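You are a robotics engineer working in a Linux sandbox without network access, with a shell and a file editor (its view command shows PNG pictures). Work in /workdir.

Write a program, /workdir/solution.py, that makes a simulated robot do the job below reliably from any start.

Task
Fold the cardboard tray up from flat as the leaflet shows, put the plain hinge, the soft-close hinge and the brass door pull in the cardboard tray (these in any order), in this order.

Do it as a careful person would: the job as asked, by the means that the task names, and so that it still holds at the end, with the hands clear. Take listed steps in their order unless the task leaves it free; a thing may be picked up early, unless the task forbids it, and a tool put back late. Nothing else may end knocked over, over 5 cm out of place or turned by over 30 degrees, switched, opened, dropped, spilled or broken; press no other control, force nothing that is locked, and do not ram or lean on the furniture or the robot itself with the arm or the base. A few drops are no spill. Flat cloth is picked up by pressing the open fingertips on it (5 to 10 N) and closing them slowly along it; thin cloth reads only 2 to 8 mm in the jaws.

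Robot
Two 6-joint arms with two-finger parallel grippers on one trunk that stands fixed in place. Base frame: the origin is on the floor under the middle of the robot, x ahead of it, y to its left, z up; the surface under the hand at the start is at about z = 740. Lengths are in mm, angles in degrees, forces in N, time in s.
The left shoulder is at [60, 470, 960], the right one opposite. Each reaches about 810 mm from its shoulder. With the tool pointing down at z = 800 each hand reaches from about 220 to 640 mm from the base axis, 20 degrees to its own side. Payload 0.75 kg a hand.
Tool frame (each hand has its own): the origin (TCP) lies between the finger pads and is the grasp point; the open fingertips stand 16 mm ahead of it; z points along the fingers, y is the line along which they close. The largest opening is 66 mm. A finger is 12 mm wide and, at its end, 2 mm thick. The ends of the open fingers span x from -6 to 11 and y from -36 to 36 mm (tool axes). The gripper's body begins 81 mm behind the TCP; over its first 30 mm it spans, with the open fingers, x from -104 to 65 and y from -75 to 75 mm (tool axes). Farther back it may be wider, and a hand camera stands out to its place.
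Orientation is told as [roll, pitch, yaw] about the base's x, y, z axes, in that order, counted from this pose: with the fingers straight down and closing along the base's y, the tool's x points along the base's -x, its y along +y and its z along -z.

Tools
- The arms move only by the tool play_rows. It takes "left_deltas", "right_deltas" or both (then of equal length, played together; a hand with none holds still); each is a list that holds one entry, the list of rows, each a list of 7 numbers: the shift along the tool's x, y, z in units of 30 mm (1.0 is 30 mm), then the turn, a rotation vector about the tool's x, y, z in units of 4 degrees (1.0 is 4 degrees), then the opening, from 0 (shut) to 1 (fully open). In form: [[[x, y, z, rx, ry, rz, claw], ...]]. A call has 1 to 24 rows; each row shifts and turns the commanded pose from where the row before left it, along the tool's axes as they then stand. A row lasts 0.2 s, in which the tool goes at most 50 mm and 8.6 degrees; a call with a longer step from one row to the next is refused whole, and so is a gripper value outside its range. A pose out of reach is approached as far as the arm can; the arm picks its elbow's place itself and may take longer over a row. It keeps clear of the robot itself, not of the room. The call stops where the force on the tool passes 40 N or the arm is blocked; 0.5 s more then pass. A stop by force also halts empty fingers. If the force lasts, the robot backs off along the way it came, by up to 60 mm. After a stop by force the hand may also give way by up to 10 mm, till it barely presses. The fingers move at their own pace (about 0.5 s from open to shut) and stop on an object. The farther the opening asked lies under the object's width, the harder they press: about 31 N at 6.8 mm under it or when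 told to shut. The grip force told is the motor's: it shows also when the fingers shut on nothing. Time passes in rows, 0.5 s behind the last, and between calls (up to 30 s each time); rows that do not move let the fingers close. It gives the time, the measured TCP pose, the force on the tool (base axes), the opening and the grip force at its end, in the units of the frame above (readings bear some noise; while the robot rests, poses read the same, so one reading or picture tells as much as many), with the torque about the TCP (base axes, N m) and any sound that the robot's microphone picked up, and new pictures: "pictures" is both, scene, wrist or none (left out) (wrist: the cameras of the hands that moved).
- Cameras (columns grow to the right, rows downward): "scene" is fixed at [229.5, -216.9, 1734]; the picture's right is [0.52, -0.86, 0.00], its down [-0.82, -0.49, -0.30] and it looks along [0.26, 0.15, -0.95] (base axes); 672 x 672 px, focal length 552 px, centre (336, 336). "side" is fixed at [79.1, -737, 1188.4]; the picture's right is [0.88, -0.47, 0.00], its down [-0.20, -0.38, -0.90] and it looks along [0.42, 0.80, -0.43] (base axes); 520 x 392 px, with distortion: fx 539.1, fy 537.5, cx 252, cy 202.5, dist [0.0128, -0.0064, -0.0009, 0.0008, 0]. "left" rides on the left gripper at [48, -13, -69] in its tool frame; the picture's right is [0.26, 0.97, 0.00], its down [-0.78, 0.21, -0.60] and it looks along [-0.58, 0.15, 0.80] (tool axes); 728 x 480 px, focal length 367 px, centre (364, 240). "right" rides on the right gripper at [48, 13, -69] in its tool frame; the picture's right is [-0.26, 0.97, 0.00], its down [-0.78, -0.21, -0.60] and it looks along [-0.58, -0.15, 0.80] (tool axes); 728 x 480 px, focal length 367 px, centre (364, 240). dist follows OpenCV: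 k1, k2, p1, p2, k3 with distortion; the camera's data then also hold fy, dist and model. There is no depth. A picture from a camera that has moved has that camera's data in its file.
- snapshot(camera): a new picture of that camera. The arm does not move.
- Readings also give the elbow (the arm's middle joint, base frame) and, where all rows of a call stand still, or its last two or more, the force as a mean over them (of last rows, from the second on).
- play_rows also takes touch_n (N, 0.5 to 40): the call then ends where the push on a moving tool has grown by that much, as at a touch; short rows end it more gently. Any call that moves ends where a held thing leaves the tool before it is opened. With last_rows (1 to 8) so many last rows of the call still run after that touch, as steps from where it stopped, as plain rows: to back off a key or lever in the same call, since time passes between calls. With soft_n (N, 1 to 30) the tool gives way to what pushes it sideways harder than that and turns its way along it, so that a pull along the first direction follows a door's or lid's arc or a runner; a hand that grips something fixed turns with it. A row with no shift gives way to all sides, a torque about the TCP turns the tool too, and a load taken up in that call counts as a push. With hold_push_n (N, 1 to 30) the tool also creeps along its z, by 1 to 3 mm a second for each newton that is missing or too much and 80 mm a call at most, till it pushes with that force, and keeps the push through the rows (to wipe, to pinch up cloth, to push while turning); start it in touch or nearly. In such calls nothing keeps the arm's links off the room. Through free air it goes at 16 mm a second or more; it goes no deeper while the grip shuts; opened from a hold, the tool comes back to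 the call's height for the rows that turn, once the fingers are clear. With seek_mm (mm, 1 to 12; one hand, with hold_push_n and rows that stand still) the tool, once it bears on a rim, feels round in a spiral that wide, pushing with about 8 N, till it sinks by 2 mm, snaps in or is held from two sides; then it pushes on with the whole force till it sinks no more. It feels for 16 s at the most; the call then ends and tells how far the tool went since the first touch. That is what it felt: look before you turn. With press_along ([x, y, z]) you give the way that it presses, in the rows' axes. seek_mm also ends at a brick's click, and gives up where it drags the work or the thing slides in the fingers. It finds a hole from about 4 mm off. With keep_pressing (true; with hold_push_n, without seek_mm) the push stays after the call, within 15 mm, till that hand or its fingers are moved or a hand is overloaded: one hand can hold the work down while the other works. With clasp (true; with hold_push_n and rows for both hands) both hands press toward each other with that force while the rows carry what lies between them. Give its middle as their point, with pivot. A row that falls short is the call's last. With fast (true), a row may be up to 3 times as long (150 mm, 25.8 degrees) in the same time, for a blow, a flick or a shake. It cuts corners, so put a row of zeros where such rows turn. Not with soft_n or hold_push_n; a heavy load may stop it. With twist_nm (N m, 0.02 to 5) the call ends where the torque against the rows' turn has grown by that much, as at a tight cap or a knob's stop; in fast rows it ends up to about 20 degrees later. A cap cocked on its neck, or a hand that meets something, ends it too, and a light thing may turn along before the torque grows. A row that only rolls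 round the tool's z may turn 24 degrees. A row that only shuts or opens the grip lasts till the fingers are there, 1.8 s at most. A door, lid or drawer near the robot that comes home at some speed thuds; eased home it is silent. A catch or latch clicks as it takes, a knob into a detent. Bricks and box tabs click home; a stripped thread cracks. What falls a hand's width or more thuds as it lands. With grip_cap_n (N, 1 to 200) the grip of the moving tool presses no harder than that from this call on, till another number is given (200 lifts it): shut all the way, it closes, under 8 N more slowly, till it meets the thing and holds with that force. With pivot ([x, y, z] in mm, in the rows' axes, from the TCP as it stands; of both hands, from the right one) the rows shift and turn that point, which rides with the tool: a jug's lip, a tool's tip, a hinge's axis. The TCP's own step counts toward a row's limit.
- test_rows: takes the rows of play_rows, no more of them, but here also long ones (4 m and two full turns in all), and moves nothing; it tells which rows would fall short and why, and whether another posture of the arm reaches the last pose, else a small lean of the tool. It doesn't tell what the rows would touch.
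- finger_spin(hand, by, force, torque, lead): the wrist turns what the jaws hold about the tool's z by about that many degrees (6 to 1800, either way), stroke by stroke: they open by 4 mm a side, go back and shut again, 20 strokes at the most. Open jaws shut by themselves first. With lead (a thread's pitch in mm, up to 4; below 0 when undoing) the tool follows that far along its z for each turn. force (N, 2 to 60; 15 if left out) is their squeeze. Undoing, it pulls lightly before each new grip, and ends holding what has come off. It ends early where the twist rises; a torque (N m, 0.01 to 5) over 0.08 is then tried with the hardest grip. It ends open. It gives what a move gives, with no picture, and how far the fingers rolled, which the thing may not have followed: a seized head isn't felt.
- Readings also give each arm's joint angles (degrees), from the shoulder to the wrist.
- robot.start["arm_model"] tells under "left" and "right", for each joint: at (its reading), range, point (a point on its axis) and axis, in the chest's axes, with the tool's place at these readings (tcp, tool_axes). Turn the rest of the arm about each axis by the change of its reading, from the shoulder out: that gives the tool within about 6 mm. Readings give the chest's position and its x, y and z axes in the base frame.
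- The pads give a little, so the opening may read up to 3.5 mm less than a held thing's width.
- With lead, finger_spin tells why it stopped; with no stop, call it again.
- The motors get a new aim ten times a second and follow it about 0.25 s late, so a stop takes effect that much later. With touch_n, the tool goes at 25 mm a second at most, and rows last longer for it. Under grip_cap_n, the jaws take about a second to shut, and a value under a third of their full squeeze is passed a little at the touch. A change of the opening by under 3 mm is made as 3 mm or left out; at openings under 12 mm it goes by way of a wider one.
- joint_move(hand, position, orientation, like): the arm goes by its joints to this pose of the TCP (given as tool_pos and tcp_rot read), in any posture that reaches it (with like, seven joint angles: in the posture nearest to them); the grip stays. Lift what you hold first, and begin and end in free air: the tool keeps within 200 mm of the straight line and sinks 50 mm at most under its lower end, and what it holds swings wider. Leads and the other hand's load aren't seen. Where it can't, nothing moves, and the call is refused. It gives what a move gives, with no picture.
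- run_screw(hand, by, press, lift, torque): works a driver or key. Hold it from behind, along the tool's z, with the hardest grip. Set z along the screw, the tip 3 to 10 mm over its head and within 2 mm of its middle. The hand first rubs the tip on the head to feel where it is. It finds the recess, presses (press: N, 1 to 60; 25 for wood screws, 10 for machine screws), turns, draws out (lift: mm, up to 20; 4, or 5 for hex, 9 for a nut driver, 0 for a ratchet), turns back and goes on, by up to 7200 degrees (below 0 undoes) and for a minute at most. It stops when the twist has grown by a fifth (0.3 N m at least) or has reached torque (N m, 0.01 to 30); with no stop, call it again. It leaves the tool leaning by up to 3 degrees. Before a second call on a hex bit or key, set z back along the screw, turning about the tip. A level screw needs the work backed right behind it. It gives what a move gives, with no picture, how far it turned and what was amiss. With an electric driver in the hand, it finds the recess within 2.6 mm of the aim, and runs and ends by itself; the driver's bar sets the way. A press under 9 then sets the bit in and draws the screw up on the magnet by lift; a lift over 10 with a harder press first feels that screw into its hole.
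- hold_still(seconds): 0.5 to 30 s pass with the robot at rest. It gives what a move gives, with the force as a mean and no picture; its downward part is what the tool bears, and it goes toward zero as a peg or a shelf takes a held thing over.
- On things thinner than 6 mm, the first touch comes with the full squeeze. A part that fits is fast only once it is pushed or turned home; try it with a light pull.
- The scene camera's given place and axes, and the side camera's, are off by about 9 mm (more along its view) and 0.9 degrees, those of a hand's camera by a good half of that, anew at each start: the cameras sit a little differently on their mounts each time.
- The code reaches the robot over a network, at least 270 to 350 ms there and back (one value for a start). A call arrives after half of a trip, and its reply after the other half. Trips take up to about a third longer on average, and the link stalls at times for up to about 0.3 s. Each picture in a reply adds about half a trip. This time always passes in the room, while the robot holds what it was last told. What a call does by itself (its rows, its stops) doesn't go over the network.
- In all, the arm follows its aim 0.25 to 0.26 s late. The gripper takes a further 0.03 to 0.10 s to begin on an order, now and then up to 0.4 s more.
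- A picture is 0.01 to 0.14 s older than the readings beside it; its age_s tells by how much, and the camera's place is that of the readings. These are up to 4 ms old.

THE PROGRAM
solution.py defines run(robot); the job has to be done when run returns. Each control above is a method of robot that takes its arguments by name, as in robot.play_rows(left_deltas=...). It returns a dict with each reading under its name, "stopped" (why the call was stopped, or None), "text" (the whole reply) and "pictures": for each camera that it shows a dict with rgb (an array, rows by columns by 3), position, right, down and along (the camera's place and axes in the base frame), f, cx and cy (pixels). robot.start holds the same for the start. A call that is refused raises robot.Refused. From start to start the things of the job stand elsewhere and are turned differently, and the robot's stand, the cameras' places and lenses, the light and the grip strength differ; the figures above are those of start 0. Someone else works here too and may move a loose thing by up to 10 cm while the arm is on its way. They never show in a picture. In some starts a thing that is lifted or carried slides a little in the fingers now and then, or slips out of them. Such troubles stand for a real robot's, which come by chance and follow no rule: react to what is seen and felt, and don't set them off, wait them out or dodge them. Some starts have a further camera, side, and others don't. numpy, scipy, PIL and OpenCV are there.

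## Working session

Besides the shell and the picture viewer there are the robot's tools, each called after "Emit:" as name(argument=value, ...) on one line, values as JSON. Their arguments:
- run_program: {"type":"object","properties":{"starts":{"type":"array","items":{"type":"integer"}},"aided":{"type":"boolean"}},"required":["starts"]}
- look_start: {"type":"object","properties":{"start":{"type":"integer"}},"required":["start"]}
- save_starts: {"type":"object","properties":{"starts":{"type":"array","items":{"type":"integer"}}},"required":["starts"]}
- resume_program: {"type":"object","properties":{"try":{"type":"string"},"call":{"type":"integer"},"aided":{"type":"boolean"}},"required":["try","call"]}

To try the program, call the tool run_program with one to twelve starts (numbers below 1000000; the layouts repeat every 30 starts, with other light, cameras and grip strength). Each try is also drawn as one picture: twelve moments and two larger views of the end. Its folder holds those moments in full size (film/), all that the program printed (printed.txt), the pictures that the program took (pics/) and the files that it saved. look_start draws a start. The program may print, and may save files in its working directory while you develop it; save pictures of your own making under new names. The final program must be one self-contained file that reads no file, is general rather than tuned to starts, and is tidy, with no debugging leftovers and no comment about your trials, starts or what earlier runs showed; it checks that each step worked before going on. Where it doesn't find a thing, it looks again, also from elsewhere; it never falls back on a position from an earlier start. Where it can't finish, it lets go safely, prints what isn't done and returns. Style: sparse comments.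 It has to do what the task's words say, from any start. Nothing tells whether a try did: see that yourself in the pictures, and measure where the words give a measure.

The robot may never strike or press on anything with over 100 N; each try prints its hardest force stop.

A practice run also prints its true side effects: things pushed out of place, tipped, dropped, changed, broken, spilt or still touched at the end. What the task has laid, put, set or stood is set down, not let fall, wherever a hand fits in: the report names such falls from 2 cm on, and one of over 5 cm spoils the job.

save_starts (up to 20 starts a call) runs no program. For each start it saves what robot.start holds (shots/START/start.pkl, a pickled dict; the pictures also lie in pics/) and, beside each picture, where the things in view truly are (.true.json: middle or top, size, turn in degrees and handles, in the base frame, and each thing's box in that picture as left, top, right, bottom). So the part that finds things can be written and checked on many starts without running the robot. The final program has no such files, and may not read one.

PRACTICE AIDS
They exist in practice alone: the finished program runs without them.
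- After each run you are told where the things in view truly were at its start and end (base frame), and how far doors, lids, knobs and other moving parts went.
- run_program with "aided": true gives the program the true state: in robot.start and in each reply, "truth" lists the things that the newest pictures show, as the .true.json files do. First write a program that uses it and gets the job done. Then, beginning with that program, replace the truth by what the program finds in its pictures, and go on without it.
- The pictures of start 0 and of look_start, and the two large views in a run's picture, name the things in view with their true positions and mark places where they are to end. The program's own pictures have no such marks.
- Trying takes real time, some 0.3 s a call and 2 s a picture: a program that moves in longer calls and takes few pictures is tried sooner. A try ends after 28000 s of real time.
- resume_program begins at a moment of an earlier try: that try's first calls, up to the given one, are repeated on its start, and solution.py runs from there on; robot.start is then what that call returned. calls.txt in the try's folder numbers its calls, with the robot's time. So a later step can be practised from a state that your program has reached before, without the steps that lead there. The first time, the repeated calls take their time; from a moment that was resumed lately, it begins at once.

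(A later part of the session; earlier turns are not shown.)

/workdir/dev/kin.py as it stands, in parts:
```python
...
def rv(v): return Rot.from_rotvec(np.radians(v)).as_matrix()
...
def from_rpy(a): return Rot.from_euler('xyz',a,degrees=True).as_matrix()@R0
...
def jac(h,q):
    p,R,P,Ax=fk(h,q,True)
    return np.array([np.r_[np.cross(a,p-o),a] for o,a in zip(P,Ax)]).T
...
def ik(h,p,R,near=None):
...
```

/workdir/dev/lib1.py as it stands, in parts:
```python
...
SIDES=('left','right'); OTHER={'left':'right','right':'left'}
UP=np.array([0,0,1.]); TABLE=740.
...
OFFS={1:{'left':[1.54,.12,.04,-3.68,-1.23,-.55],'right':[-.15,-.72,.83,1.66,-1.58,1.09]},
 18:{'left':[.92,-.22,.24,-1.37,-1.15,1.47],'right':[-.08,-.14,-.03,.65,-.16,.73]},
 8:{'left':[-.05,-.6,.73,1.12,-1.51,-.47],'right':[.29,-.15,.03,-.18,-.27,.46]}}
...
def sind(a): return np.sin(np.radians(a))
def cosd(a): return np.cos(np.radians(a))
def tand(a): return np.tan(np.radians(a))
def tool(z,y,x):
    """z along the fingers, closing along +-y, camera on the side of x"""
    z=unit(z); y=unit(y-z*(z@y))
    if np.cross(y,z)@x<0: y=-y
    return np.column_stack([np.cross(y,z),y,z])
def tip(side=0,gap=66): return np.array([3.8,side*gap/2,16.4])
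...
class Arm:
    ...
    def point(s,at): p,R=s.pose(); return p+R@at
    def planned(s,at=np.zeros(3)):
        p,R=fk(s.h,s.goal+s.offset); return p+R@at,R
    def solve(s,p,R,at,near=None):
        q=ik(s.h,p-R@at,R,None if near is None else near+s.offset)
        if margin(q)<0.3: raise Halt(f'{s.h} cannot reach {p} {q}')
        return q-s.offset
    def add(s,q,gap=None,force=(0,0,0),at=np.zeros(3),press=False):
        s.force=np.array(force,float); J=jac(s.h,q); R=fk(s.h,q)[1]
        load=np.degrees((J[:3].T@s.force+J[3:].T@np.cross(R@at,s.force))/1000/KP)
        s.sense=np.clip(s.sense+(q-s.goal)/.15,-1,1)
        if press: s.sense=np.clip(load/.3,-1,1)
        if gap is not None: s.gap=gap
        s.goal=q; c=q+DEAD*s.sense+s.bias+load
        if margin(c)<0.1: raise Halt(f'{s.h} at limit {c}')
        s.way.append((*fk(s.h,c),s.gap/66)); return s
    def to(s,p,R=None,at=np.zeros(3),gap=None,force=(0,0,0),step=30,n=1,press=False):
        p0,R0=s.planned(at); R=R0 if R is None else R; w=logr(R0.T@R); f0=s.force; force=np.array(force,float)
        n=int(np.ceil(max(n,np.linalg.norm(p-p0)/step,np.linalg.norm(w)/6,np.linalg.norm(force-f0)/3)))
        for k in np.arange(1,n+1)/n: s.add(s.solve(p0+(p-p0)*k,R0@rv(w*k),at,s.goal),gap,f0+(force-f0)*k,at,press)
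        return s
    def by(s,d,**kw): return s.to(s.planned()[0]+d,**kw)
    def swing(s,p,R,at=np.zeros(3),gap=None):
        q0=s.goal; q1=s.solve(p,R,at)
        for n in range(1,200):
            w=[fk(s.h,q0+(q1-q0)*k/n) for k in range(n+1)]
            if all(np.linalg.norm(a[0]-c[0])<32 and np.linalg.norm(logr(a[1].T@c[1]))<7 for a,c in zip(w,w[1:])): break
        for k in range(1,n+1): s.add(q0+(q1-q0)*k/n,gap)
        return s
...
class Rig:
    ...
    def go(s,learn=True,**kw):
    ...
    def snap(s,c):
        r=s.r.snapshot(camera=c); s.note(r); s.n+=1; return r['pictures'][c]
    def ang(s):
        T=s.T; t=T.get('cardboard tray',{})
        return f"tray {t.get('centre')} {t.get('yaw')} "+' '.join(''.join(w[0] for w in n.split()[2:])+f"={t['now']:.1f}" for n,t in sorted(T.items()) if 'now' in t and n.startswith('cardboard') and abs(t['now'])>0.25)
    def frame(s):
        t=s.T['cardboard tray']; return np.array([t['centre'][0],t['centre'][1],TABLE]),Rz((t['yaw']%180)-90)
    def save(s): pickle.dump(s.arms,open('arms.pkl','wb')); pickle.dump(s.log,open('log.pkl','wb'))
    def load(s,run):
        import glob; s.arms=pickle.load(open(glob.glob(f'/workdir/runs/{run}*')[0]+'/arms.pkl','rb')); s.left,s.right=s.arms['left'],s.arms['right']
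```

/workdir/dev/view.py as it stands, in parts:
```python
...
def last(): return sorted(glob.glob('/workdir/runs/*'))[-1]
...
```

Emit:
run_program(starts=[18], aided=true)

```text
start 18: the program crashed; ended at 19 s after 15 calls; force stops 0; side effects: fittings is still touched; picture: runs/020_start18/film.png
truly, at the start (base frame, mm): cardboard tray middle [444.0, -6.0, 741.0], turned -80.0 degrees; plain hinge middle [343.0, -306.0, 750.0], turned -1.0 degrees; cardboard tray inside top [448.0, -5.0, 742.0], turned -80.0 degrees; soft-close hinge middle [554.0, -272.0, 754.0], turned -169.0 degrees; brass door pull middle [368.0, 429.0, 754.0], turned -5.0 degrees; cardboard tray right front ear middle [374.0, -156.0, 741.0], turned to 0.0 degrees (shut 90.0, open 0.0); cardboard tray right outer wall middle [467.0, -136.0, 741.0], turned to 0.0 degrees (shut 90.0, open 0.0); cardboard tray right wall top middle [472.0, -164.0, 741.0], turned to 0.0 degrees (shut 90.0, open 0.0); cardboard tray left front ear middle [326.0, 110.0, 741.0], turned to 0.0 degrees (shut 90.0, open 0.0); cardboard tray right inner wall middle [477.0, -191.0, 741.0], turned to 0.0 degrees (shut 90.0, open 0.0); cardboard tray left outer wall middle [421.0, 124.0, 741.0], turned to 0.0 degrees (shut 90.0, open 0.0); cardboard tray left wall top middle [416.0, 152.0, 741.0], turned to 0.0 degrees (shut 90.0, open 0.0); cardboard tray front wall middle [349.0, -23.0, 741.0], turned to 0.0 degrees (shut 90.0, open 0.0); cardboard tray left inner wall middle [411.0, 179.0, 741.0], turned to 0.0 degrees (shut 90.0, open 0.0); cardboard tray right back ear middle [562.0, -122.0, 741.0], turned to 0.0 degrees (shut 90.0, open 0.0); cardboard tray left back ear middle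 [515.0, 144.0, 741.0], turned to 0.0 degrees (shut 90.0, open 0.0)
truly, at the end (base frame, mm): cardboard tray middle [444.0, -5.0, 741.0], turned -80.0 degrees; plain hinge middle [343.0, -306.0, 750.0], turned -1.0 degrees; cardboard tray inside top [448.0, -5.0, 742.0], turned -80.0 degrees; soft-close hinge middle [554.0, -272.0, 754.0], turned -169.0 degrees; brass door pull middle [368.0, 429.0, 754.0], turned -5.0 degrees; cardboard tray front wall middle [349.0, -23.0, 741.0], turned to 0.1 degrees (shut 90.0, open 0.0); cardboard tray right front ear middle [374.0, -155.0, 741.0], turned to 0.0 degrees (shut 90.0, open 0.0); cardboard tray right outer wall middle [468.0, -135.0, 741.0], turned to 0.0 degrees (shut 90.0, open 0.0); cardboard tray right wall top middle [473.0, -163.0, 741.0], turned to -0.0 degrees (shut 90.0, open 0.0); cardboard tray right inner wall middle [478.0, -191.0, 741.0], turned to -0.0 degrees (shut 90.0, open 0.0); cardboard tray left front ear middle [326.0, 111.0, 741.0], turned to 0.0 degrees (shut 90.0, open 0.0); cardboard tray back wall middle [540.0, 12.0, 741.0], turned to -0.0 degrees (shut 90.0, open 0.0); cardboard tray right back ear middle [562.0, -121.0, 741.0], turned to -0.0 degrees (shut 90.0, open 0.0); cardboard tray left outer wall middle [421.0, 125.0, 741.0], turned to 0.2 degrees (shut 90.0, open 0.0); cardboard tray left wall top middle [416.0, 152.0, 741.0], turned to -0.0 degrees (shut 90.0, open 0.0); cardboard tray left inner wall middle [411.0, 180.0, 741.0], turned to -0.0 degrees (shut 90.0, open 0.0)
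truly, parts that move: cardboard tray right front ear turns from 90 (shut) to 0 (open) degrees: 0 at the start, 0 to 0 on the way, 0 at the end; cardboard tray right outer wall turns from 90 (shut) to 0 (open) degrees: 0 at the start, 0 to 0 on the way, 0 at the end; cardboard tray right wall top turns from 90 (shut) to 0 (open) degrees: 0 at the start, 0 to 0 on the way, -0 at the end; cardboard tray left front ear turns from 90 (shut) to 0 (open) degrees: 0 at the start, 0 to 0.1 on the way, 0 at the end; cardboard tray right inner wall turns from 90 (shut) to 0 (open) degrees: 0 at the start, 0 to 0 on the way, -0 at the end; cardboard tray left outer wall turns from 90 (shut) to 0 (open) degrees: 0 at the start, 0 to 0.2 on the way, 0.2 at the end; cardboard tray left wall top turns from 90 (shut) to 0 (open) degrees: 0 at the start, 0 to 0 on the way, -0 at the end; cardboard tray front wall turns from 90 (shut) to 0 (open) degrees: 0 at the start, 0 to 10.8 on the way, 0.1 at the end
land [-65.9 -53.4   2.1] [-131.   -52.3    1. ] [-11.7 -11.7  24.2] 65.1 0.2  [444.0, -6.0, 741.0] -80.0 
shut [-66.  -53.1   2. ] [-121.1  -52.     0.7] [-5.2 -6.3 20.7] 55.1 8.8  [444.0, -6.0, 741.0] -80.0 
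turn 5 [-65.9 -53.    2.1] [-120.9  -51.9    5.8] [-10.1  -7.7  20.2] 55.1 8.6  [444.0, -6.0, 741.0] -80.0 fw=5.9
turn 10 [-65.8 -52.9   2.3] [-120.3  -51.8   10.6] [-9.3 -8.  21.5] 55.1 7.9  [444.0, -5.0, 741.0] -80.0 fw=10.8
turn 20 [-65.8 -52.5   2.5] [-114.8  -52.5   18.2] [-9.4 -5.9 20.6] 51.4 0.0  [444.0, -5.0, 741.0] -80.0 
turn 30 [-65.6 -52.5   3.1] [-110.8  -52.6   26.2] [-12.2  -6.5  20.5] 50.7 0.0  [444.0, -5.0, 741.0] -80.0 
Traceback (most recent call last):
  File "solution.py", line 21, in run
    squeeze(b.right,-1,-50,0,10)
    ~~~~~~~^^^^^^^^^^^^^^^^^^^^^
  File "solution.py", line 18, in squeeze
    a.to(P,rv(np.cross(n,UP)*t)@R,at=at,force=-UP*13,n=3); b.go(); rep(f'turn {t}')
    ~~~~^^^^^^^^^^^^^^^^^^^^^^^^^^^^^^^^^^^^^^^^^^^^^^^^^
  File "/workdir/dev/lib1.py", line 49, in to
    for k in np.arange(1,n+1)/n: s.add(s.solve(p0+(p-p0)*k,R0@rv(w*k),at,s.goal),gap,f0+(force-f0)*k,at,press)
                                 ~~~~~^^^^^^^^^^^^^^^^^^^^^^^^^^^^^^^^^^^^^^^^^^^^^^^^^^^^^^^^^^^^^^^^^^^^^^^^
  File "/workdir/dev/lib1.py", line 44, in add
    if margin(c)<0.1: raise Halt(f'{s.h} at limit {c}')
                      ^^^^^^^^^^^^^^^^^^^^^^^^^^^^^^^^^
lib1.Halt: right at limit [ 45.   70.9  35.8  14.9 101.4 -55.9]
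```

```bash
cd /workdir/dev; cat > fric6.py <<'E'
import pickle,glob,numpy as np
from kin import *
np.set_printoptions(precision=2,suppress=True,linewidth=200)
def data(d,h):
    L=pickle.load(open(d+'/log.pkl','rb')); out=[]
    for e in L:
        if 'rep' in e:
            r=e['rep']; q=ik(h,np.array(r[h+'_tool_pos']),from_rpy(r[h+'_tcp_rot']),np.array(r[h+'_joint angles'])[[0,1,3,4,5,6]]); out.append((q,ik(h,*e['cmd'][h],q),np.array(r[h+'_ft_force']),np.array(r[h+'_ft_torque'])))
        else: a=e[h]; out.append((a['qr'],ik(h,*a['cmd'],a['qr']),a['F'],np.array(a['T'])))
    return out
for pat,h in (('015_start1','left'),('015_start8','right'),('017','right'),('018','right'),('017','left')):
    D=data(glob.glob('/workdir/runs/'+pat+'*')[0],h); print(pat,h,len(D))
    for L in (0.0,0.03,0.1,0.3,1,10):
        A=[];y=[]
        for q,qc,F,T in D:
            J=jac(h,q); J[:3]/=1000; J[3:]*=max(L,1e-4)
            M=-np.linalg.solve(J@J.T+0.03**2*np.eye(6),J)[:3]
            A.append(np.c_[M*np.radians(qc-q),M[:,:5]]); y.append(F)
        A=np.vstack(A); y=np.hstack(y); k=np.linalg.solve(A.T@A+np.diag([1e-6]*6+[1e-2]*5),A.T@y)
        print('   L',L,k[:6].round(),k[6:],'res %.2f of %.2f'%(np.std(A@k-y),y.std()))
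E
python3 fric6.py
```

```text
015_start1 left 81
   L 0.0 [ 12. 100. 272.   3. 149.  -0.] [-0.16 -0.43  0.66  0.67 -1.46] res 2.23 of 4.52
   L 0.03 [ 30. 115. 197.   4. 142. -11.] [-0.63 -2.03 -0.21  1.74 -3.68] res 2.03 of 4.52
   L 0.1 [ 34. 126. 107.  76.   9.  -4.] [ 0.03 -0.6  -0.65  1.37 -0.58] res 1.98 of 4.52
   L 0.3 [ 28. 124.  94.  29.  -6.  -7.] [0.08 0.12 0.   0.41 0.23] res 1.96 of 4.52
   L 1 [ 27. 124.  93.  23.  -7.  -6.] [0.07 0.18 0.07 0.32 0.3 ] res 1.95 of 4.52
   L 10 [ 27. 124.  93.  22.  -7.  -6.] [0.07 0.18 0.08 0.31 0.31] res 1.95 of 4.52
015_start8 right 81
   L 0.0 [ 56. 103. 239.  24. 133.   5.] [ 0.19 -0.5   0.88  0.57 -1.04] res 2.34 of 4.51
   L 0.03 [ 27. 124. 182.  27. 166.  45.] [-0.65 -2.4   0.    2.41 -3.95] res 1.95 of 4.51
   L 0.1 [ 35. 119. 100.  23.  23. -11.] [ 0.06 -0.71 -0.4   0.61 -0.4 ] res 1.92 of 4.51
   L 0.3 [ 31. 116.  88.   6.   5.  -6.] [ 0.17 -0.3  -0.07  0.2   0.06] res 1.91 of 4.51
   L 1 [ 32. 116.  86.   6.   3.  -6.] [ 0.18 -0.26 -0.03  0.16  0.1 ] res 1.90 of 4.51
   L 10 [ 33. 116.  86.   6.   3.  -6.] [ 0.18 -0.26 -0.03  0.15  0.1 ] res 1.90 of 4.51
017 right 49
   L 0.0 [  2. 135. 197. 225. 204.  -0.] [-0.3   0.62 -1.24  0.05  2.  ] res 1.63 of 4.41
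   L 0.03 [ 16. 138. 175.  92. 234. -40.] [ 2.41  0.19 -0.07 -7.68  0.93] res 1.83 of 4.41
   L 0.1 [ 63. 144. 108.   3. -68. -45.] [-0.33  0.92 -0.09  0.43 -0.1 ] res 2.23 of 4.41
   L 0.3 [ 67. 139. 105.  -1. -78. -23.] [-0.16  0.77 -0.15  0.24 -0.34] res 2.19 of 4.41
   L 1 [ 67. 138. 103.  -1. -78. -20.] [-0.14  0.73 -0.17  0.22 -0.37] res 2.19 of 4.41
   L 10 [ 67. 138. 103.  -1. -77. -20.] [-0.14  0.73 -0.17  0.22 -0.37] res 2.19 of 4.41
018 right 31
   L 0.0 [ 62. 151. 229. 127. 171.   1.] [ 0.36  2.1  -2.53 -0.92  4.4 ] res 1.82 of 6.39
   L 0.03 [ 71. 143. 222.  52. 236.  83.] [  7.75  -0.55   1.31 -22.14  -1.43] res 1.81 of 6.39
   L 0.1 [ 92. 126. 156. -82. 122. -28.] [-0.63  3.83  1.86  6.05  0.65] res 2.56 of 6.39
   L 0.3 [ 77. 122. 136. -33.  32.  -7.] [ 0.12  3.05  1.39  2.79 -0.11] res 2.60 of 6.39
   L 1 [ 75. 121. 133. -28.  23.  -5.] [ 0.19  2.89  1.26  2.47 -0.24] res 2.61 of 6.39
   L 10 [ 75. 121. 132. -28.  22.  -5.] [ 0.2   2.88  1.24  2.43 -0.25] res 2.61 of 6.39
017 left 49
   L 0.0 [101. 299. 268.  23. 262.  -0.] [-2.92  2.97 -5.77  9.23  9.65] res 0.74 of 9.78
   L 0.03 [-442.  287.  350.   -2.  287.  557.] [-1.62  2.8  -3.27  9.44  6.19] res 0.89 of 9.78
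   L 0.1 [ -28.  138.  137. -175. -136.   97.] [ 0.08  3.87  1.03 -5.31 -0.64] res 0.73 of 9.78
   L 0.3 [   5.  146.  116.  -68. -124.   46.] [-0.95  0.99 -1.19 -1.73 -2.89] res 0.73 of 9.78
   L 1 [   6.  147.  113.  -59. -121.   41.] [-1.06  0.55 -1.6  -1.43 -3.22] res 0.73 of 9.78
   L 10 [   7.  147.  113.  -58. -121.   41.] [-1.07  0.5  -1.64 -1.41 -3.26] res 0.73 of 9.78
```

```bash
cd /workdir; sed -i 's/if press: s.sense=np.clip(load\/.3,-1,1)/if press: s.sense=s.sense*0/' dev/lib1.py; cat > solution.py <<'E'
import sys,os; sys.path.insert(0,'/workdir/dev')
from lib1 import *
def run(robot):
    b=Rig(robot); k=int(os.getcwd().split('start')[-1])
    for h in SIDES: b.arms[h].offset=np.array(OFFS[k][h])
    def squeeze(a,s,y,beta,cap,down):
        b.snap('side'); c,F=b.frame(); X,Y=F[:,0],F[:,1]; W=lambda x,y,z: c+F@[x,y,z]; n=X*s; e=np.sign(y)
        def rep(tag,cam=a.h):
            if cam: b.snap(cam)
            print(tag,F.T@(a.point(tip(-sd,a.width))-c),F.T@(a.point(tip(sd,a.width))-c),F.T@a.F,F.T@b.last[a.h+'_ft_torque']*10,a.width,b.last[a.h+'_finger_force'],b.ang()[4:])
        R=tool(-UP-n*tand(1.5)-e*Y*tand(beta),X,Y*e); sd=np.sign(R[:,1]@n); z=5*sind(beta)
        a.swing(W(s*96,y,60),R,tip(),gap=66); b.go()
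        a.to(W(s*96,y,10),at=tip()); b.go()
        a.to(W(s*96,y,z+.8),at=tip()); b.go(learn=False)
        a.to(W(s*96,y,z+.8),at=tip(),force=-UP*down,press=True); b.go(); rep('land')
        a.to(W(s*96,y,z+.8),at=tip(),force=-UP*down,press=True,gap=40,n=6); b.go(grip_cap_n=cap); rep('shut')
        at=tip(-sd,a.width); P=a.point(at)
        for t in (4,8,12,16,20,28,36):
            a.to(P,rv(np.cross(n,UP)*t)@R,at=at,force=-UP*down,n=2,press=True); b.go(); rep(f'turn {t}')
            if a.width<45: break
        a.to(P,at=at,gap=66,n=3); a.by(UP*70); b.go(grip_cap_n=200); rep('free')
        a.by([0,e*100,30]); b.go()
    squeeze(b.right,-1,-80,8,15,20)
    squeeze(b.left,1,80,12,10,20)
    b.save()
E
```

```text
(no output)
```

Emit:
run_program(starts=[18], aided=true)

```text
start 18: the program ran to its end; ended at 59 s after 38 calls; force stops 0; side effects: none; picture: runs/021_start18/film.png
truly, at the start (base frame, mm): cardboard tray middle [444.0, -6.0, 741.0], turned -80.0 degrees; plain hinge middle [343.0, -306.0, 750.0], turned -1.0 degrees; cardboard tray inside top [448.0, -5.0, 742.0], turned -80.0 degrees; soft-close hinge middle [554.0, -272.0, 754.0], turned -169.0 degrees; brass door pull middle [368.0, 429.0, 754.0], turned -5.0 degrees; cardboard tray right front ear middle [374.0, -156.0, 741.0], turned to 0.0 degrees (shut 90.0, open 0.0); cardboard tray right outer wall middle [467.0, -136.0, 741.0], turned to 0.0 degrees (shut 90.0, open 0.0); cardboard tray right wall top middle [472.0, -164.0, 741.0], turned to 0.0 degrees (shut 90.0, open 0.0); cardboard tray left front ear middle [326.0, 110.0, 741.0], turned to 0.0 degrees (shut 90.0, open 0.0); cardboard tray right inner wall middle [477.0, -191.0, 741.0],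 turned to 0.0 degrees (shut 90.0, open 0.0); cardboard tray left outer wall middle [421.0, 124.0, 741.0], turned to 0.0 degrees (shut 90.0, open 0.0); cardboard tray left wall top middle [416.0, 152.0, 741.0], turned to 0.0 degrees (shut 90.0, open 0.0); cardboard tray front wall middle [349.0, -23.0, 741.0], turned to 0.0 degrees (shut 90.0, open 0.0); cardboard tray left inner wall middle [411.0, 179.0, 741.0], turned to 0.0 degrees (shut 90.0, open 0.0); cardboard tray right back ear middle [562.0, -122.0, 741.0], turned to 0.0 degrees (shut 90.0, open 0.0); cardboard tray left back ear middle [515.0, 144.0, 741.0], turned to 0.0 degrees (shut 90.0, open 0.0)
truly, at the end (base frame, mm): cardboard tray middle [450.0, -6.0, 741.0], turned -81.0 degrees; plain hinge middle [343.0, -306.0, 750.0], turned -1.0 degrees; cardboard tray inside top [454.0, -5.0, 742.0], turned -81.0 degrees; soft-close hinge middle [554.0, -272.0, 754.0], turned -169.0 degrees; brass door pull middle [368.0, 429.0, 754.0], turned -5.0 degrees; cardboard tray left back ear middle [525.0, 142.0, 741.0], turned to 0.2 degrees (shut 90.0, open 0.0); cardboard tray right front ear middle [376.0, -153.0, 743.0], turned to 0.1 degrees (shut 90.0, open 0.0); cardboard tray left inner wall middle [422.0, 180.0, 741.0], turned to -0.1 degrees (shut 90.0, open 0.0); cardboard tray left wall top middle [427.0, 153.0, 741.0], turned to -0.1 degrees (shut 90.0, open 0.0); cardboard tray right inner wall middle [478.0, -192.0, 741.0], turned to -0.1 degrees (shut 90.0, open 0.0); cardboard tray right wall top middle [474.0, -164.0, 741.0], turned to -0.1 degrees (shut 90.0, open 0.0); cardboard tray left outer wall middle [431.0, 125.0, 741.0], turned to 0.1 degrees (shut 90.0, open 0.0); cardboard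 tray right outer wall middle [470.0, -136.0, 741.0], turned to 0.2 degrees (shut 90.0, open 0.0); cardboard tray back wall middle [546.0, 9.0, 741.0], turned to 0.1 degrees (shut 90.0, open 0.0); cardboard tray front wall middle [354.0, -20.0, 744.0], turned to 5.7 degrees (shut 90.0, open 0.0); leaflet middle [728.0, 80.0, 873.0], turned -80.0 degrees
truly, parts that move: cardboard tray right front ear turns from 90 (shut) to 0 (open) degrees: 0 at the start, 0 to 0.1 on the way, 0.1 at the end; cardboard tray right outer wall turns from 90 (shut) to 0 (open) degrees: 0 at the start, 0 to 0.5 on the way, 0.2 at the end; cardboard tray right wall top turns from 90 (shut) to 0 (open) degrees: 0 at the start, -0.1 to 0 on the way, -0.1 at the end; cardboard tray left front ear turns from 90 (shut) to 0 (open) degrees: 0 at the start, 0 to 0.3 on the way, 0.1 at the end; cardboard tray right inner wall turns from 90 (shut) to 0 (open) degrees: 0 at the start, -0.1 to 0 on the way, -0.1 at the end; cardboard tray left outer wall turns from 90 (shut) to 0 (open) degrees: 0 at the start, 0 to 0.3 on the way, 0.1 at the end; cardboard tray left wall top turns from 90 (shut) to 0 (open) degrees: 0 at the start, -0.1 to 0 on the way, -0.1 at the end; cardboard tray front wall turns from 90 (shut) to 0 (open) degrees: 0 at the start, 0 to 19.8 on the way, 5.7 at the end
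land [-63.9 -80.4   2.6] [-129.8  -80.3    1. ] [-7.3 -4.  21.2] [ 0.5 -3.  -2. ] 65.9 0.0  [445.0, -5.0, 741.0] -80.0 
shut [-68.9 -80.6   2.5] [-123.7  -81.1    1. ] [-4.9 -4.2 24.7] [ 0.5 -2.6 -0.7] 54.8 13.4  [441.0, -5.0, 741.0] -80.0 lfe=0.3 low=0.3
turn 4 [-69.  -80.4   2.7] [-123.7  -81.     4.9] [-4.6 -2.3 20.9] [-0.3 -8.2  0.7] 54.8 13.4  [441.0, -6.0, 741.0] -80.0 fw=4.3 lfe=0.3 low=0.3
turn 8 [-69.2 -80.7   2.9] [-123.3  -81.2    8.3] [-4.1 -2.2 20.2] [ 0.4 -8.1 -0.5] 54.4 13.3  [441.0, -6.0, 741.0] -80.0 fw=7.8 lfe=0.3 low=0.3
turn 12 [-69.2 -80.6   2.9] [-122.8  -81.2   12. ] [-5.9 -2.5 21.7] [-0.8 -8.2 -0.5] 54.4 12.7  [441.0, -6.0, 741.0] -80.0 fw=12.2 lfe=0.3 low=0.3
turn 16 [-69.6 -80.7   3.1] [-121.7  -81.4   15.6] [-9.6 -4.1 23.9] [-0.  -7.6 -1. ] 53.6 15.6  [441.0, -6.0, 741.0] -80.0 fw=15.9 lfe=0.3 low=0.3
turn 20 [-69.6 -80.6   3. ] [-120.8  -81.3   18.9] [-10.   -3.2  23.9] [-1.1 -7.7 -1.1] 53.6 14.4  [441.0, -6.0, 741.0] -80.0 fw=19.8 lfe=0.3 low=0.3
turn 28 [-71.6 -81.8   3.6] [-107.1  -82.8   19.4] [-7.2  1.2 20.9] [ 0.5 -5.4  0.6] 38.9 0.1  [439.0, -7.0, 741.0] -79.0 fw=5.6 low=0.3
free [-64.2 -82.4  65.1] [-122.9  -81.6   94.9] [ 1.9  0.6 -3.3] [ 1.2 -1.1 -0.8] 65.9 0.1  [450.0, -5.0, 741.0] -82.0 fw=5.7
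land [63.  81.6  3. ] [128.9  80.9   2.7] [-10.9   9.   25. ] [-0.6  6.6  1. ] 65.9 0.1  [450.0, -6.0, 741.0] -82.0 fw=5.7
shut [63.6 81.4  3.2] [123.5  80.3   2.6] [-7.4  6.1 27.3] [1.6 8.  0.1] 59.9 8.9  [450.0, -6.0, 741.0] -82.0 fw=5.7
turn 4 [64.6 80.9  3.1] [112.1  78.4   6.7] [-2.8 -0.6 28.6] [1.2 7.8 0.2] 47.7 3.4  [452.0, -6.0, 741.0] -82.0 fw=5.7 row=0.5
turn 8 [66.4 80.1  2.9] [107.4  77.7   8.2] [ 0.2 -2.7 26.4] [ 3.1  8.1 -0.4] 41.4 2.3  [453.0, -6.0, 741.0] -82.0 fw=5.7 row=0.4
free [58.5 80.7 67.1] [124.1  80.3  74. ] [ 0.3 -0.8 -5. ] [-1.4 -0.7  0.1] 65.9 0.0  [450.0, -6.0, 741.0] -81.0 fw=5.7
```

```bash
cd /workdir; tail -1 runs/021*/calls.txt; cat > solution.py <<'E'
import sys,os; sys.path.insert(0,'/workdir/dev')
from lib1 import *
def run(robot):
    b=Rig(robot); b.load('021'); b.snap('scene')
    c,F=b.frame(); X,Y=F[:,0],F[:,1]; W=lambda x,y,z: c+F@[x,y,z]
    s=-1; a=b.right; o=b.left; e=-1; n=X*s; y=-60
    RH=tool(-UP-e*-Y*tand(30),Y,-X); H=W(-s*25,70,1.7)
    o.swing(H+UP*75,RH,tip(),gap=0); b.go(); o.to(H+UP*10,at=tip()); b.go()
    o.to(H,at=tip(),force=-UP*14,press=True); b.go(); print('holder',F.T@(o.point(tip())-c),o.F)
    RW=tool(-UP-n*tand(35),X,Y*e); at=tip(np.sign(RW[:,1]@n))
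    def rep(tag,cam='right'):
        if cam: b.snap(cam)
        print(tag,F.T@(a.point(at)-c),F.T@(a.planned(at)[0]-c),'dq',(a.goal-a.qr)[:3]*10,'lever',jac(a.h,a.qr)[:3,0]@F,F.T@a.F,b.ang()[4:])
    a.swing(W(s*133,y,45),RW,at,gap=66); b.go()
    a.to(W(s*133,y,10),at=at); b.go()
    a.to(W(s*133,y,1),at=at); b.go(learn=False); rep('land')
    a.to(W(s*118,y,1),at=at,step=4); b.go(learn=False); rep('under')
    def arc(t,r): return W(s*70.9,y,1)+r*(n*cosd(t)+UP*sind(t))
    for t0 in range(5,160,15):
        for t in (t0,t0+5,t0+10): a.to(arc(t,42),at=at)
        b.go(learn=False); rep(f'arc {t}')
    for t in range(150,59,-15): a.to(arc(t,42),at=at)
    b.go(); rep('free')
    for t in range(60,81,5): a.to(arc(t,42),at=at)
    b.go(learn=False); rep('air')
    b.save()
E
```

```text
38 58.5 s play_rows
```

Emit:
resume_program(try="runs/021_start18", call=38, aided=true)

```text
start 18: the program ran to its end; ended at 101 s after 36 calls; force stops 0; side effects: fittings is still touched; picture: runs/022_start18/film.png
truly, at the start (base frame, mm): cardboard tray middle [444.0, -6.0, 741.0], turned -80.0 degrees; plain hinge middle [343.0, -306.0, 750.0], turned -1.0 degrees; cardboard tray inside top [448.0, -5.0, 742.0], turned -80.0 degrees; soft-close hinge middle [554.0, -272.0, 754.0], turned -169.0 degrees; brass door pull middle [368.0, 429.0, 754.0], turned -5.0 degrees; cardboard tray right front ear middle [374.0, -156.0, 741.0], turned to 0.0 degrees (shut 90.0, open 0.0); cardboard tray right outer wall middle [467.0, -136.0, 741.0], turned to 0.0 degrees (shut 90.0, open 0.0); cardboard tray right wall top middle [472.0, -164.0, 741.0], turned to 0.0 degrees (shut 90.0, open 0.0); cardboard tray left front ear middle [326.0,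 110.0, 741.0], turned to 0.0 degrees (shut 90.0, open 0.0); cardboard tray right inner wall middle [477.0, -191.0, 741.0], turned to 0.0 degrees (shut 90.0, open 0.0); cardboard tray left outer wall middle [421.0, 124.0, 741.0], turned to 0.0 degrees (shut 90.0, open 0.0); cardboard tray left wall top middle [416.0, 152.0, 741.0], turned to 0.0 degrees (shut 90.0, open 0.0); cardboard tray front wall middle [349.0, -23.0, 741.0], turned to 0.0 degrees (shut 90.0, open 0.0); cardboard tray left inner wall middle [411.0, 179.0, 741.0], turned to 0.0 degrees (shut 90.0, open 0.0); cardboard tray right back ear middle [562.0, -122.0, 741.0], turned to 0.0 degrees (shut 90.0, open 0.0); cardboard tray left back ear middle [515.0, 144.0, 741.0], turned to 0.0 degrees (shut 90.0, open 0.0)
truly, at the end (base frame, mm): cardboard tray middle [456.0, -5.0, 741.0], turned -79.0 degrees; plain hinge middle [343.0, -306.0, 750.0], turned -1.0 degrees; cardboard tray inside top [460.0, -5.0, 742.0], turned -79.0 degrees; soft-close hinge middle [554.0, -272.0, 754.0], turned -169.0 degrees; brass door pull middle [368.0, 429.0, 754.0], turned -5.0 degrees; cardboard tray left outer wall middle [431.0, 124.0, 741.0], turned to 0.1 degrees (shut 90.0, open 0.0); cardboard tray front wall middle [383.0, -19.0, 767.0], turned to 83.5 degrees (shut 90.0, open 0.0); cardboard tray left wall top middle [426.0, 152.0, 741.0], turned to -0.1 degrees (shut 90.0, open 0.0); cardboard tray left back ear middle [525.0, 145.0, 741.0], turned to 0.2 degrees (shut 90.0, open 0.0); cardboard tray right front ear middle [396.0, -152.0, 764.0], turned to -22.6 degrees (shut 90.0, open 0.0); cardboard tray left inner wall middle [421.0, 180.0, 741.0], turned to -0.1 degrees (shut 90.0, open 0.0);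 cardboard tray back wall middle [551.0, 13.0, 741.0], turned to 0.1 degrees (shut 90.0, open 0.0); cardboard tray left front ear middle [347.0, 109.0, 764.0], turned to -22.6 degrees (shut 90.0, open 0.0); cardboard tray right outer wall middle [480.0, -135.0, 741.0], turned to 0.1 degrees (shut 90.0, open 0.0); cardboard tray right wall top middle [485.0, -163.0, 741.0], turned to -0.1 degrees (shut 90.0, open 0.0); cardboard tray right inner wall middle [490.0, -190.0, 741.0], turned to -0.1 degrees (shut 90.0, open 0.0)
truly, parts that move: cardboard tray right front ear turns from 90 (shut) to 0 (open) degrees: 0 at the start, -38.8 to 0.1 on the way, -22.6 at the end; cardboard tray right outer wall turns from 90 (shut) to 0 (open) degrees: 0 at the start, 0 to 0.5 on the way, 0.1 at the end; cardboard tray right wall top turns from 90 (shut) to 0 (open) degrees: 0 at the start, -0.1 to 0 on the way, -0.1 at the end; cardboard tray left front ear turns from 90 (shut) to 0 (open) degrees: 0 at the start, -38.8 to 0.3 on the way, -22.6 at the end; cardboard tray right inner wall turns from 90 (shut) to 0 (open) degrees: 0 at the start, -0.1 to 0 on the way, -0.1 at the end; cardboard tray left outer wall turns from 90 (shut) to 0 (open) degrees: 0 at the start, 0 to 0.3 on the way, 0.1 at the end; cardboard tray left wall top turns from 90 (shut) to 0 (open) degrees: 0 at the start, -0.1 to 0 on the way, -0.1 at the end; cardboard tray front wall turns from 90 (shut) to 0 (open) degrees: 0 at the start, 0 to 153.9 on the way, 83.5 at the end
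holder [23.2 74.1  2.5] [-4.7  3.2 21.2]
land [-133.4  -61.4    2. ] [-133.  -60.    1.] dq [-0.7  2.  -1.9] lever [-339.5  342.2    0. ] [-2.3 -3.2  4. ]  [450.0, -6.0, 741.0] -82.0 fw=5.8
under [-117.6  -60.7    1.4] [-118.  -60.    1.] dq [ 0.5  0.6 -0.4] lever [-340.5  358.     0. ] [-7.7 -8.3  6.7]  [451.0, -6.0, 741.0] -81.0 fw=6.9
arc 15 [-114.   -59.6    8.4] [-111.5  -60.    11.9] dq [-3.3 -5.   1.7] lever [-341.5  361.8    0. ] [-0.3  4.5 -6.6]  [451.0, -6.0, 741.0] -81.0 fw=16.9
arc 30 [-110.3  -61.6   15.8] [-107.3  -60.    22. ] dq [-2.5 -6.5 -2.6] lever [-339.6  365.5    0. ] [-1.1  0.7 -8.6]  [453.0, -6.0, 741.0] -81.0 fw=24.6
arc 45 [-105.2  -62.4   22.6] [-100.6  -60.    30.7] dq [-3.5 -7.7 -4.5] lever [-339.   370.7    0. ] [-3.3 -1.2 -7.4]  [453.0, -6.0, 741.0] -80.0 fw=33.1
arc 60 [-96.9 -61.6  30.7] [-91.9 -60.   37.4] dq [-4.4 -5.2 -5.8] lever [-339.7  378.9    0. ] [-4.  -0.6 -6.3]  [454.0, -6.0, 741.0] -80.0 fw=45.9
arc 75 [-86.1 -60.9  38. ] [-81.8 -60.   41.6] dq [-4.8 -1.3 -6.4] lever [-340.3  389.5    0. ] [-9.2 -7.   2.5]  [454.0, -6.0, 741.0] -80.0 fw=60.8
arc 90 [-76.1 -59.6  40.4] [-70.9 -60.   43. ] dq [-5.7  0.  -6.1] lever [-341.3  399.6    0. ] [-9.9 -7.7  2.2]  [454.0, -6.0, 741.0] -80.0 fw=74.4
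arc 105 [-62.1 -58.8  41.4] [-60.  -60.   41.6] dq [-3.4 -0.3  0.3] lever [-342.   413.5    0. ] [-9.5 -7.3  2.8]  [454.0, -6.0, 741.0] -80.0 fw=93.9
arc 120 [-54.  -57.5  37.2] [-49.9 -60.   37.4] dq [-5.3  1.7 -3.6] lever [-343.2  421.6    0. ] [-9.4 -7.   3.4]  [454.0, -6.0, 741.0] -80.0 fw=107.4
arc 135 [-43.  -57.1  31.9] [-41.2 -60.   30.7] dq [-3.4  1.5 -0.4] lever [-343.4  432.4    0. ] [-7.8 -6.   4.6]  [455.0, -6.0, 741.0] -80.0 fw=125.5
arc 150 [-34.3 -56.6  24.6] [-34.5 -60.   22. ] dq [-3.5 -0.2  5.6] lever [-344.5  441.     0. ] [-10.6  -8.2   8.1]  [455.0, -6.0, 741.0] -80.0 fw=143.2 lfe=-10.0 rfe=-10.0
arc 165 [-29.8 -56.5  19.4] [-30.3 -60.   11.9] dq [-4.2  6.6  2.1] lever [-344.7  445.2    0. ] [-13.5  -8.8  14.5]  [456.0, -5.0, 741.0] -79.0 fw=153.9 lfe=-38.8 rfe=-38.8
free [-89.7 -63.7  34.8] [-91.9 -60.   37.4] dq [ 4.8 -2.7 -0.7] lever [-337.   386.1    0. ] [ 5.9  8.3 -3.7]  [456.0, -5.0, 741.0] -79.0 fw=83.5 lfe=-22.6 rfe=-22.6
air [-77.9 -60.2  45.4] [-78.2 -60.   42.4] dq [-0.2  3.6 -0.1] lever [-340.4  397.6    0. ] [-5.2 -7.6  2.1]  [456.0, -5.0, 741.0] -79.0 fw=83.5 lfe=-22.6 rfe=-22.6
```

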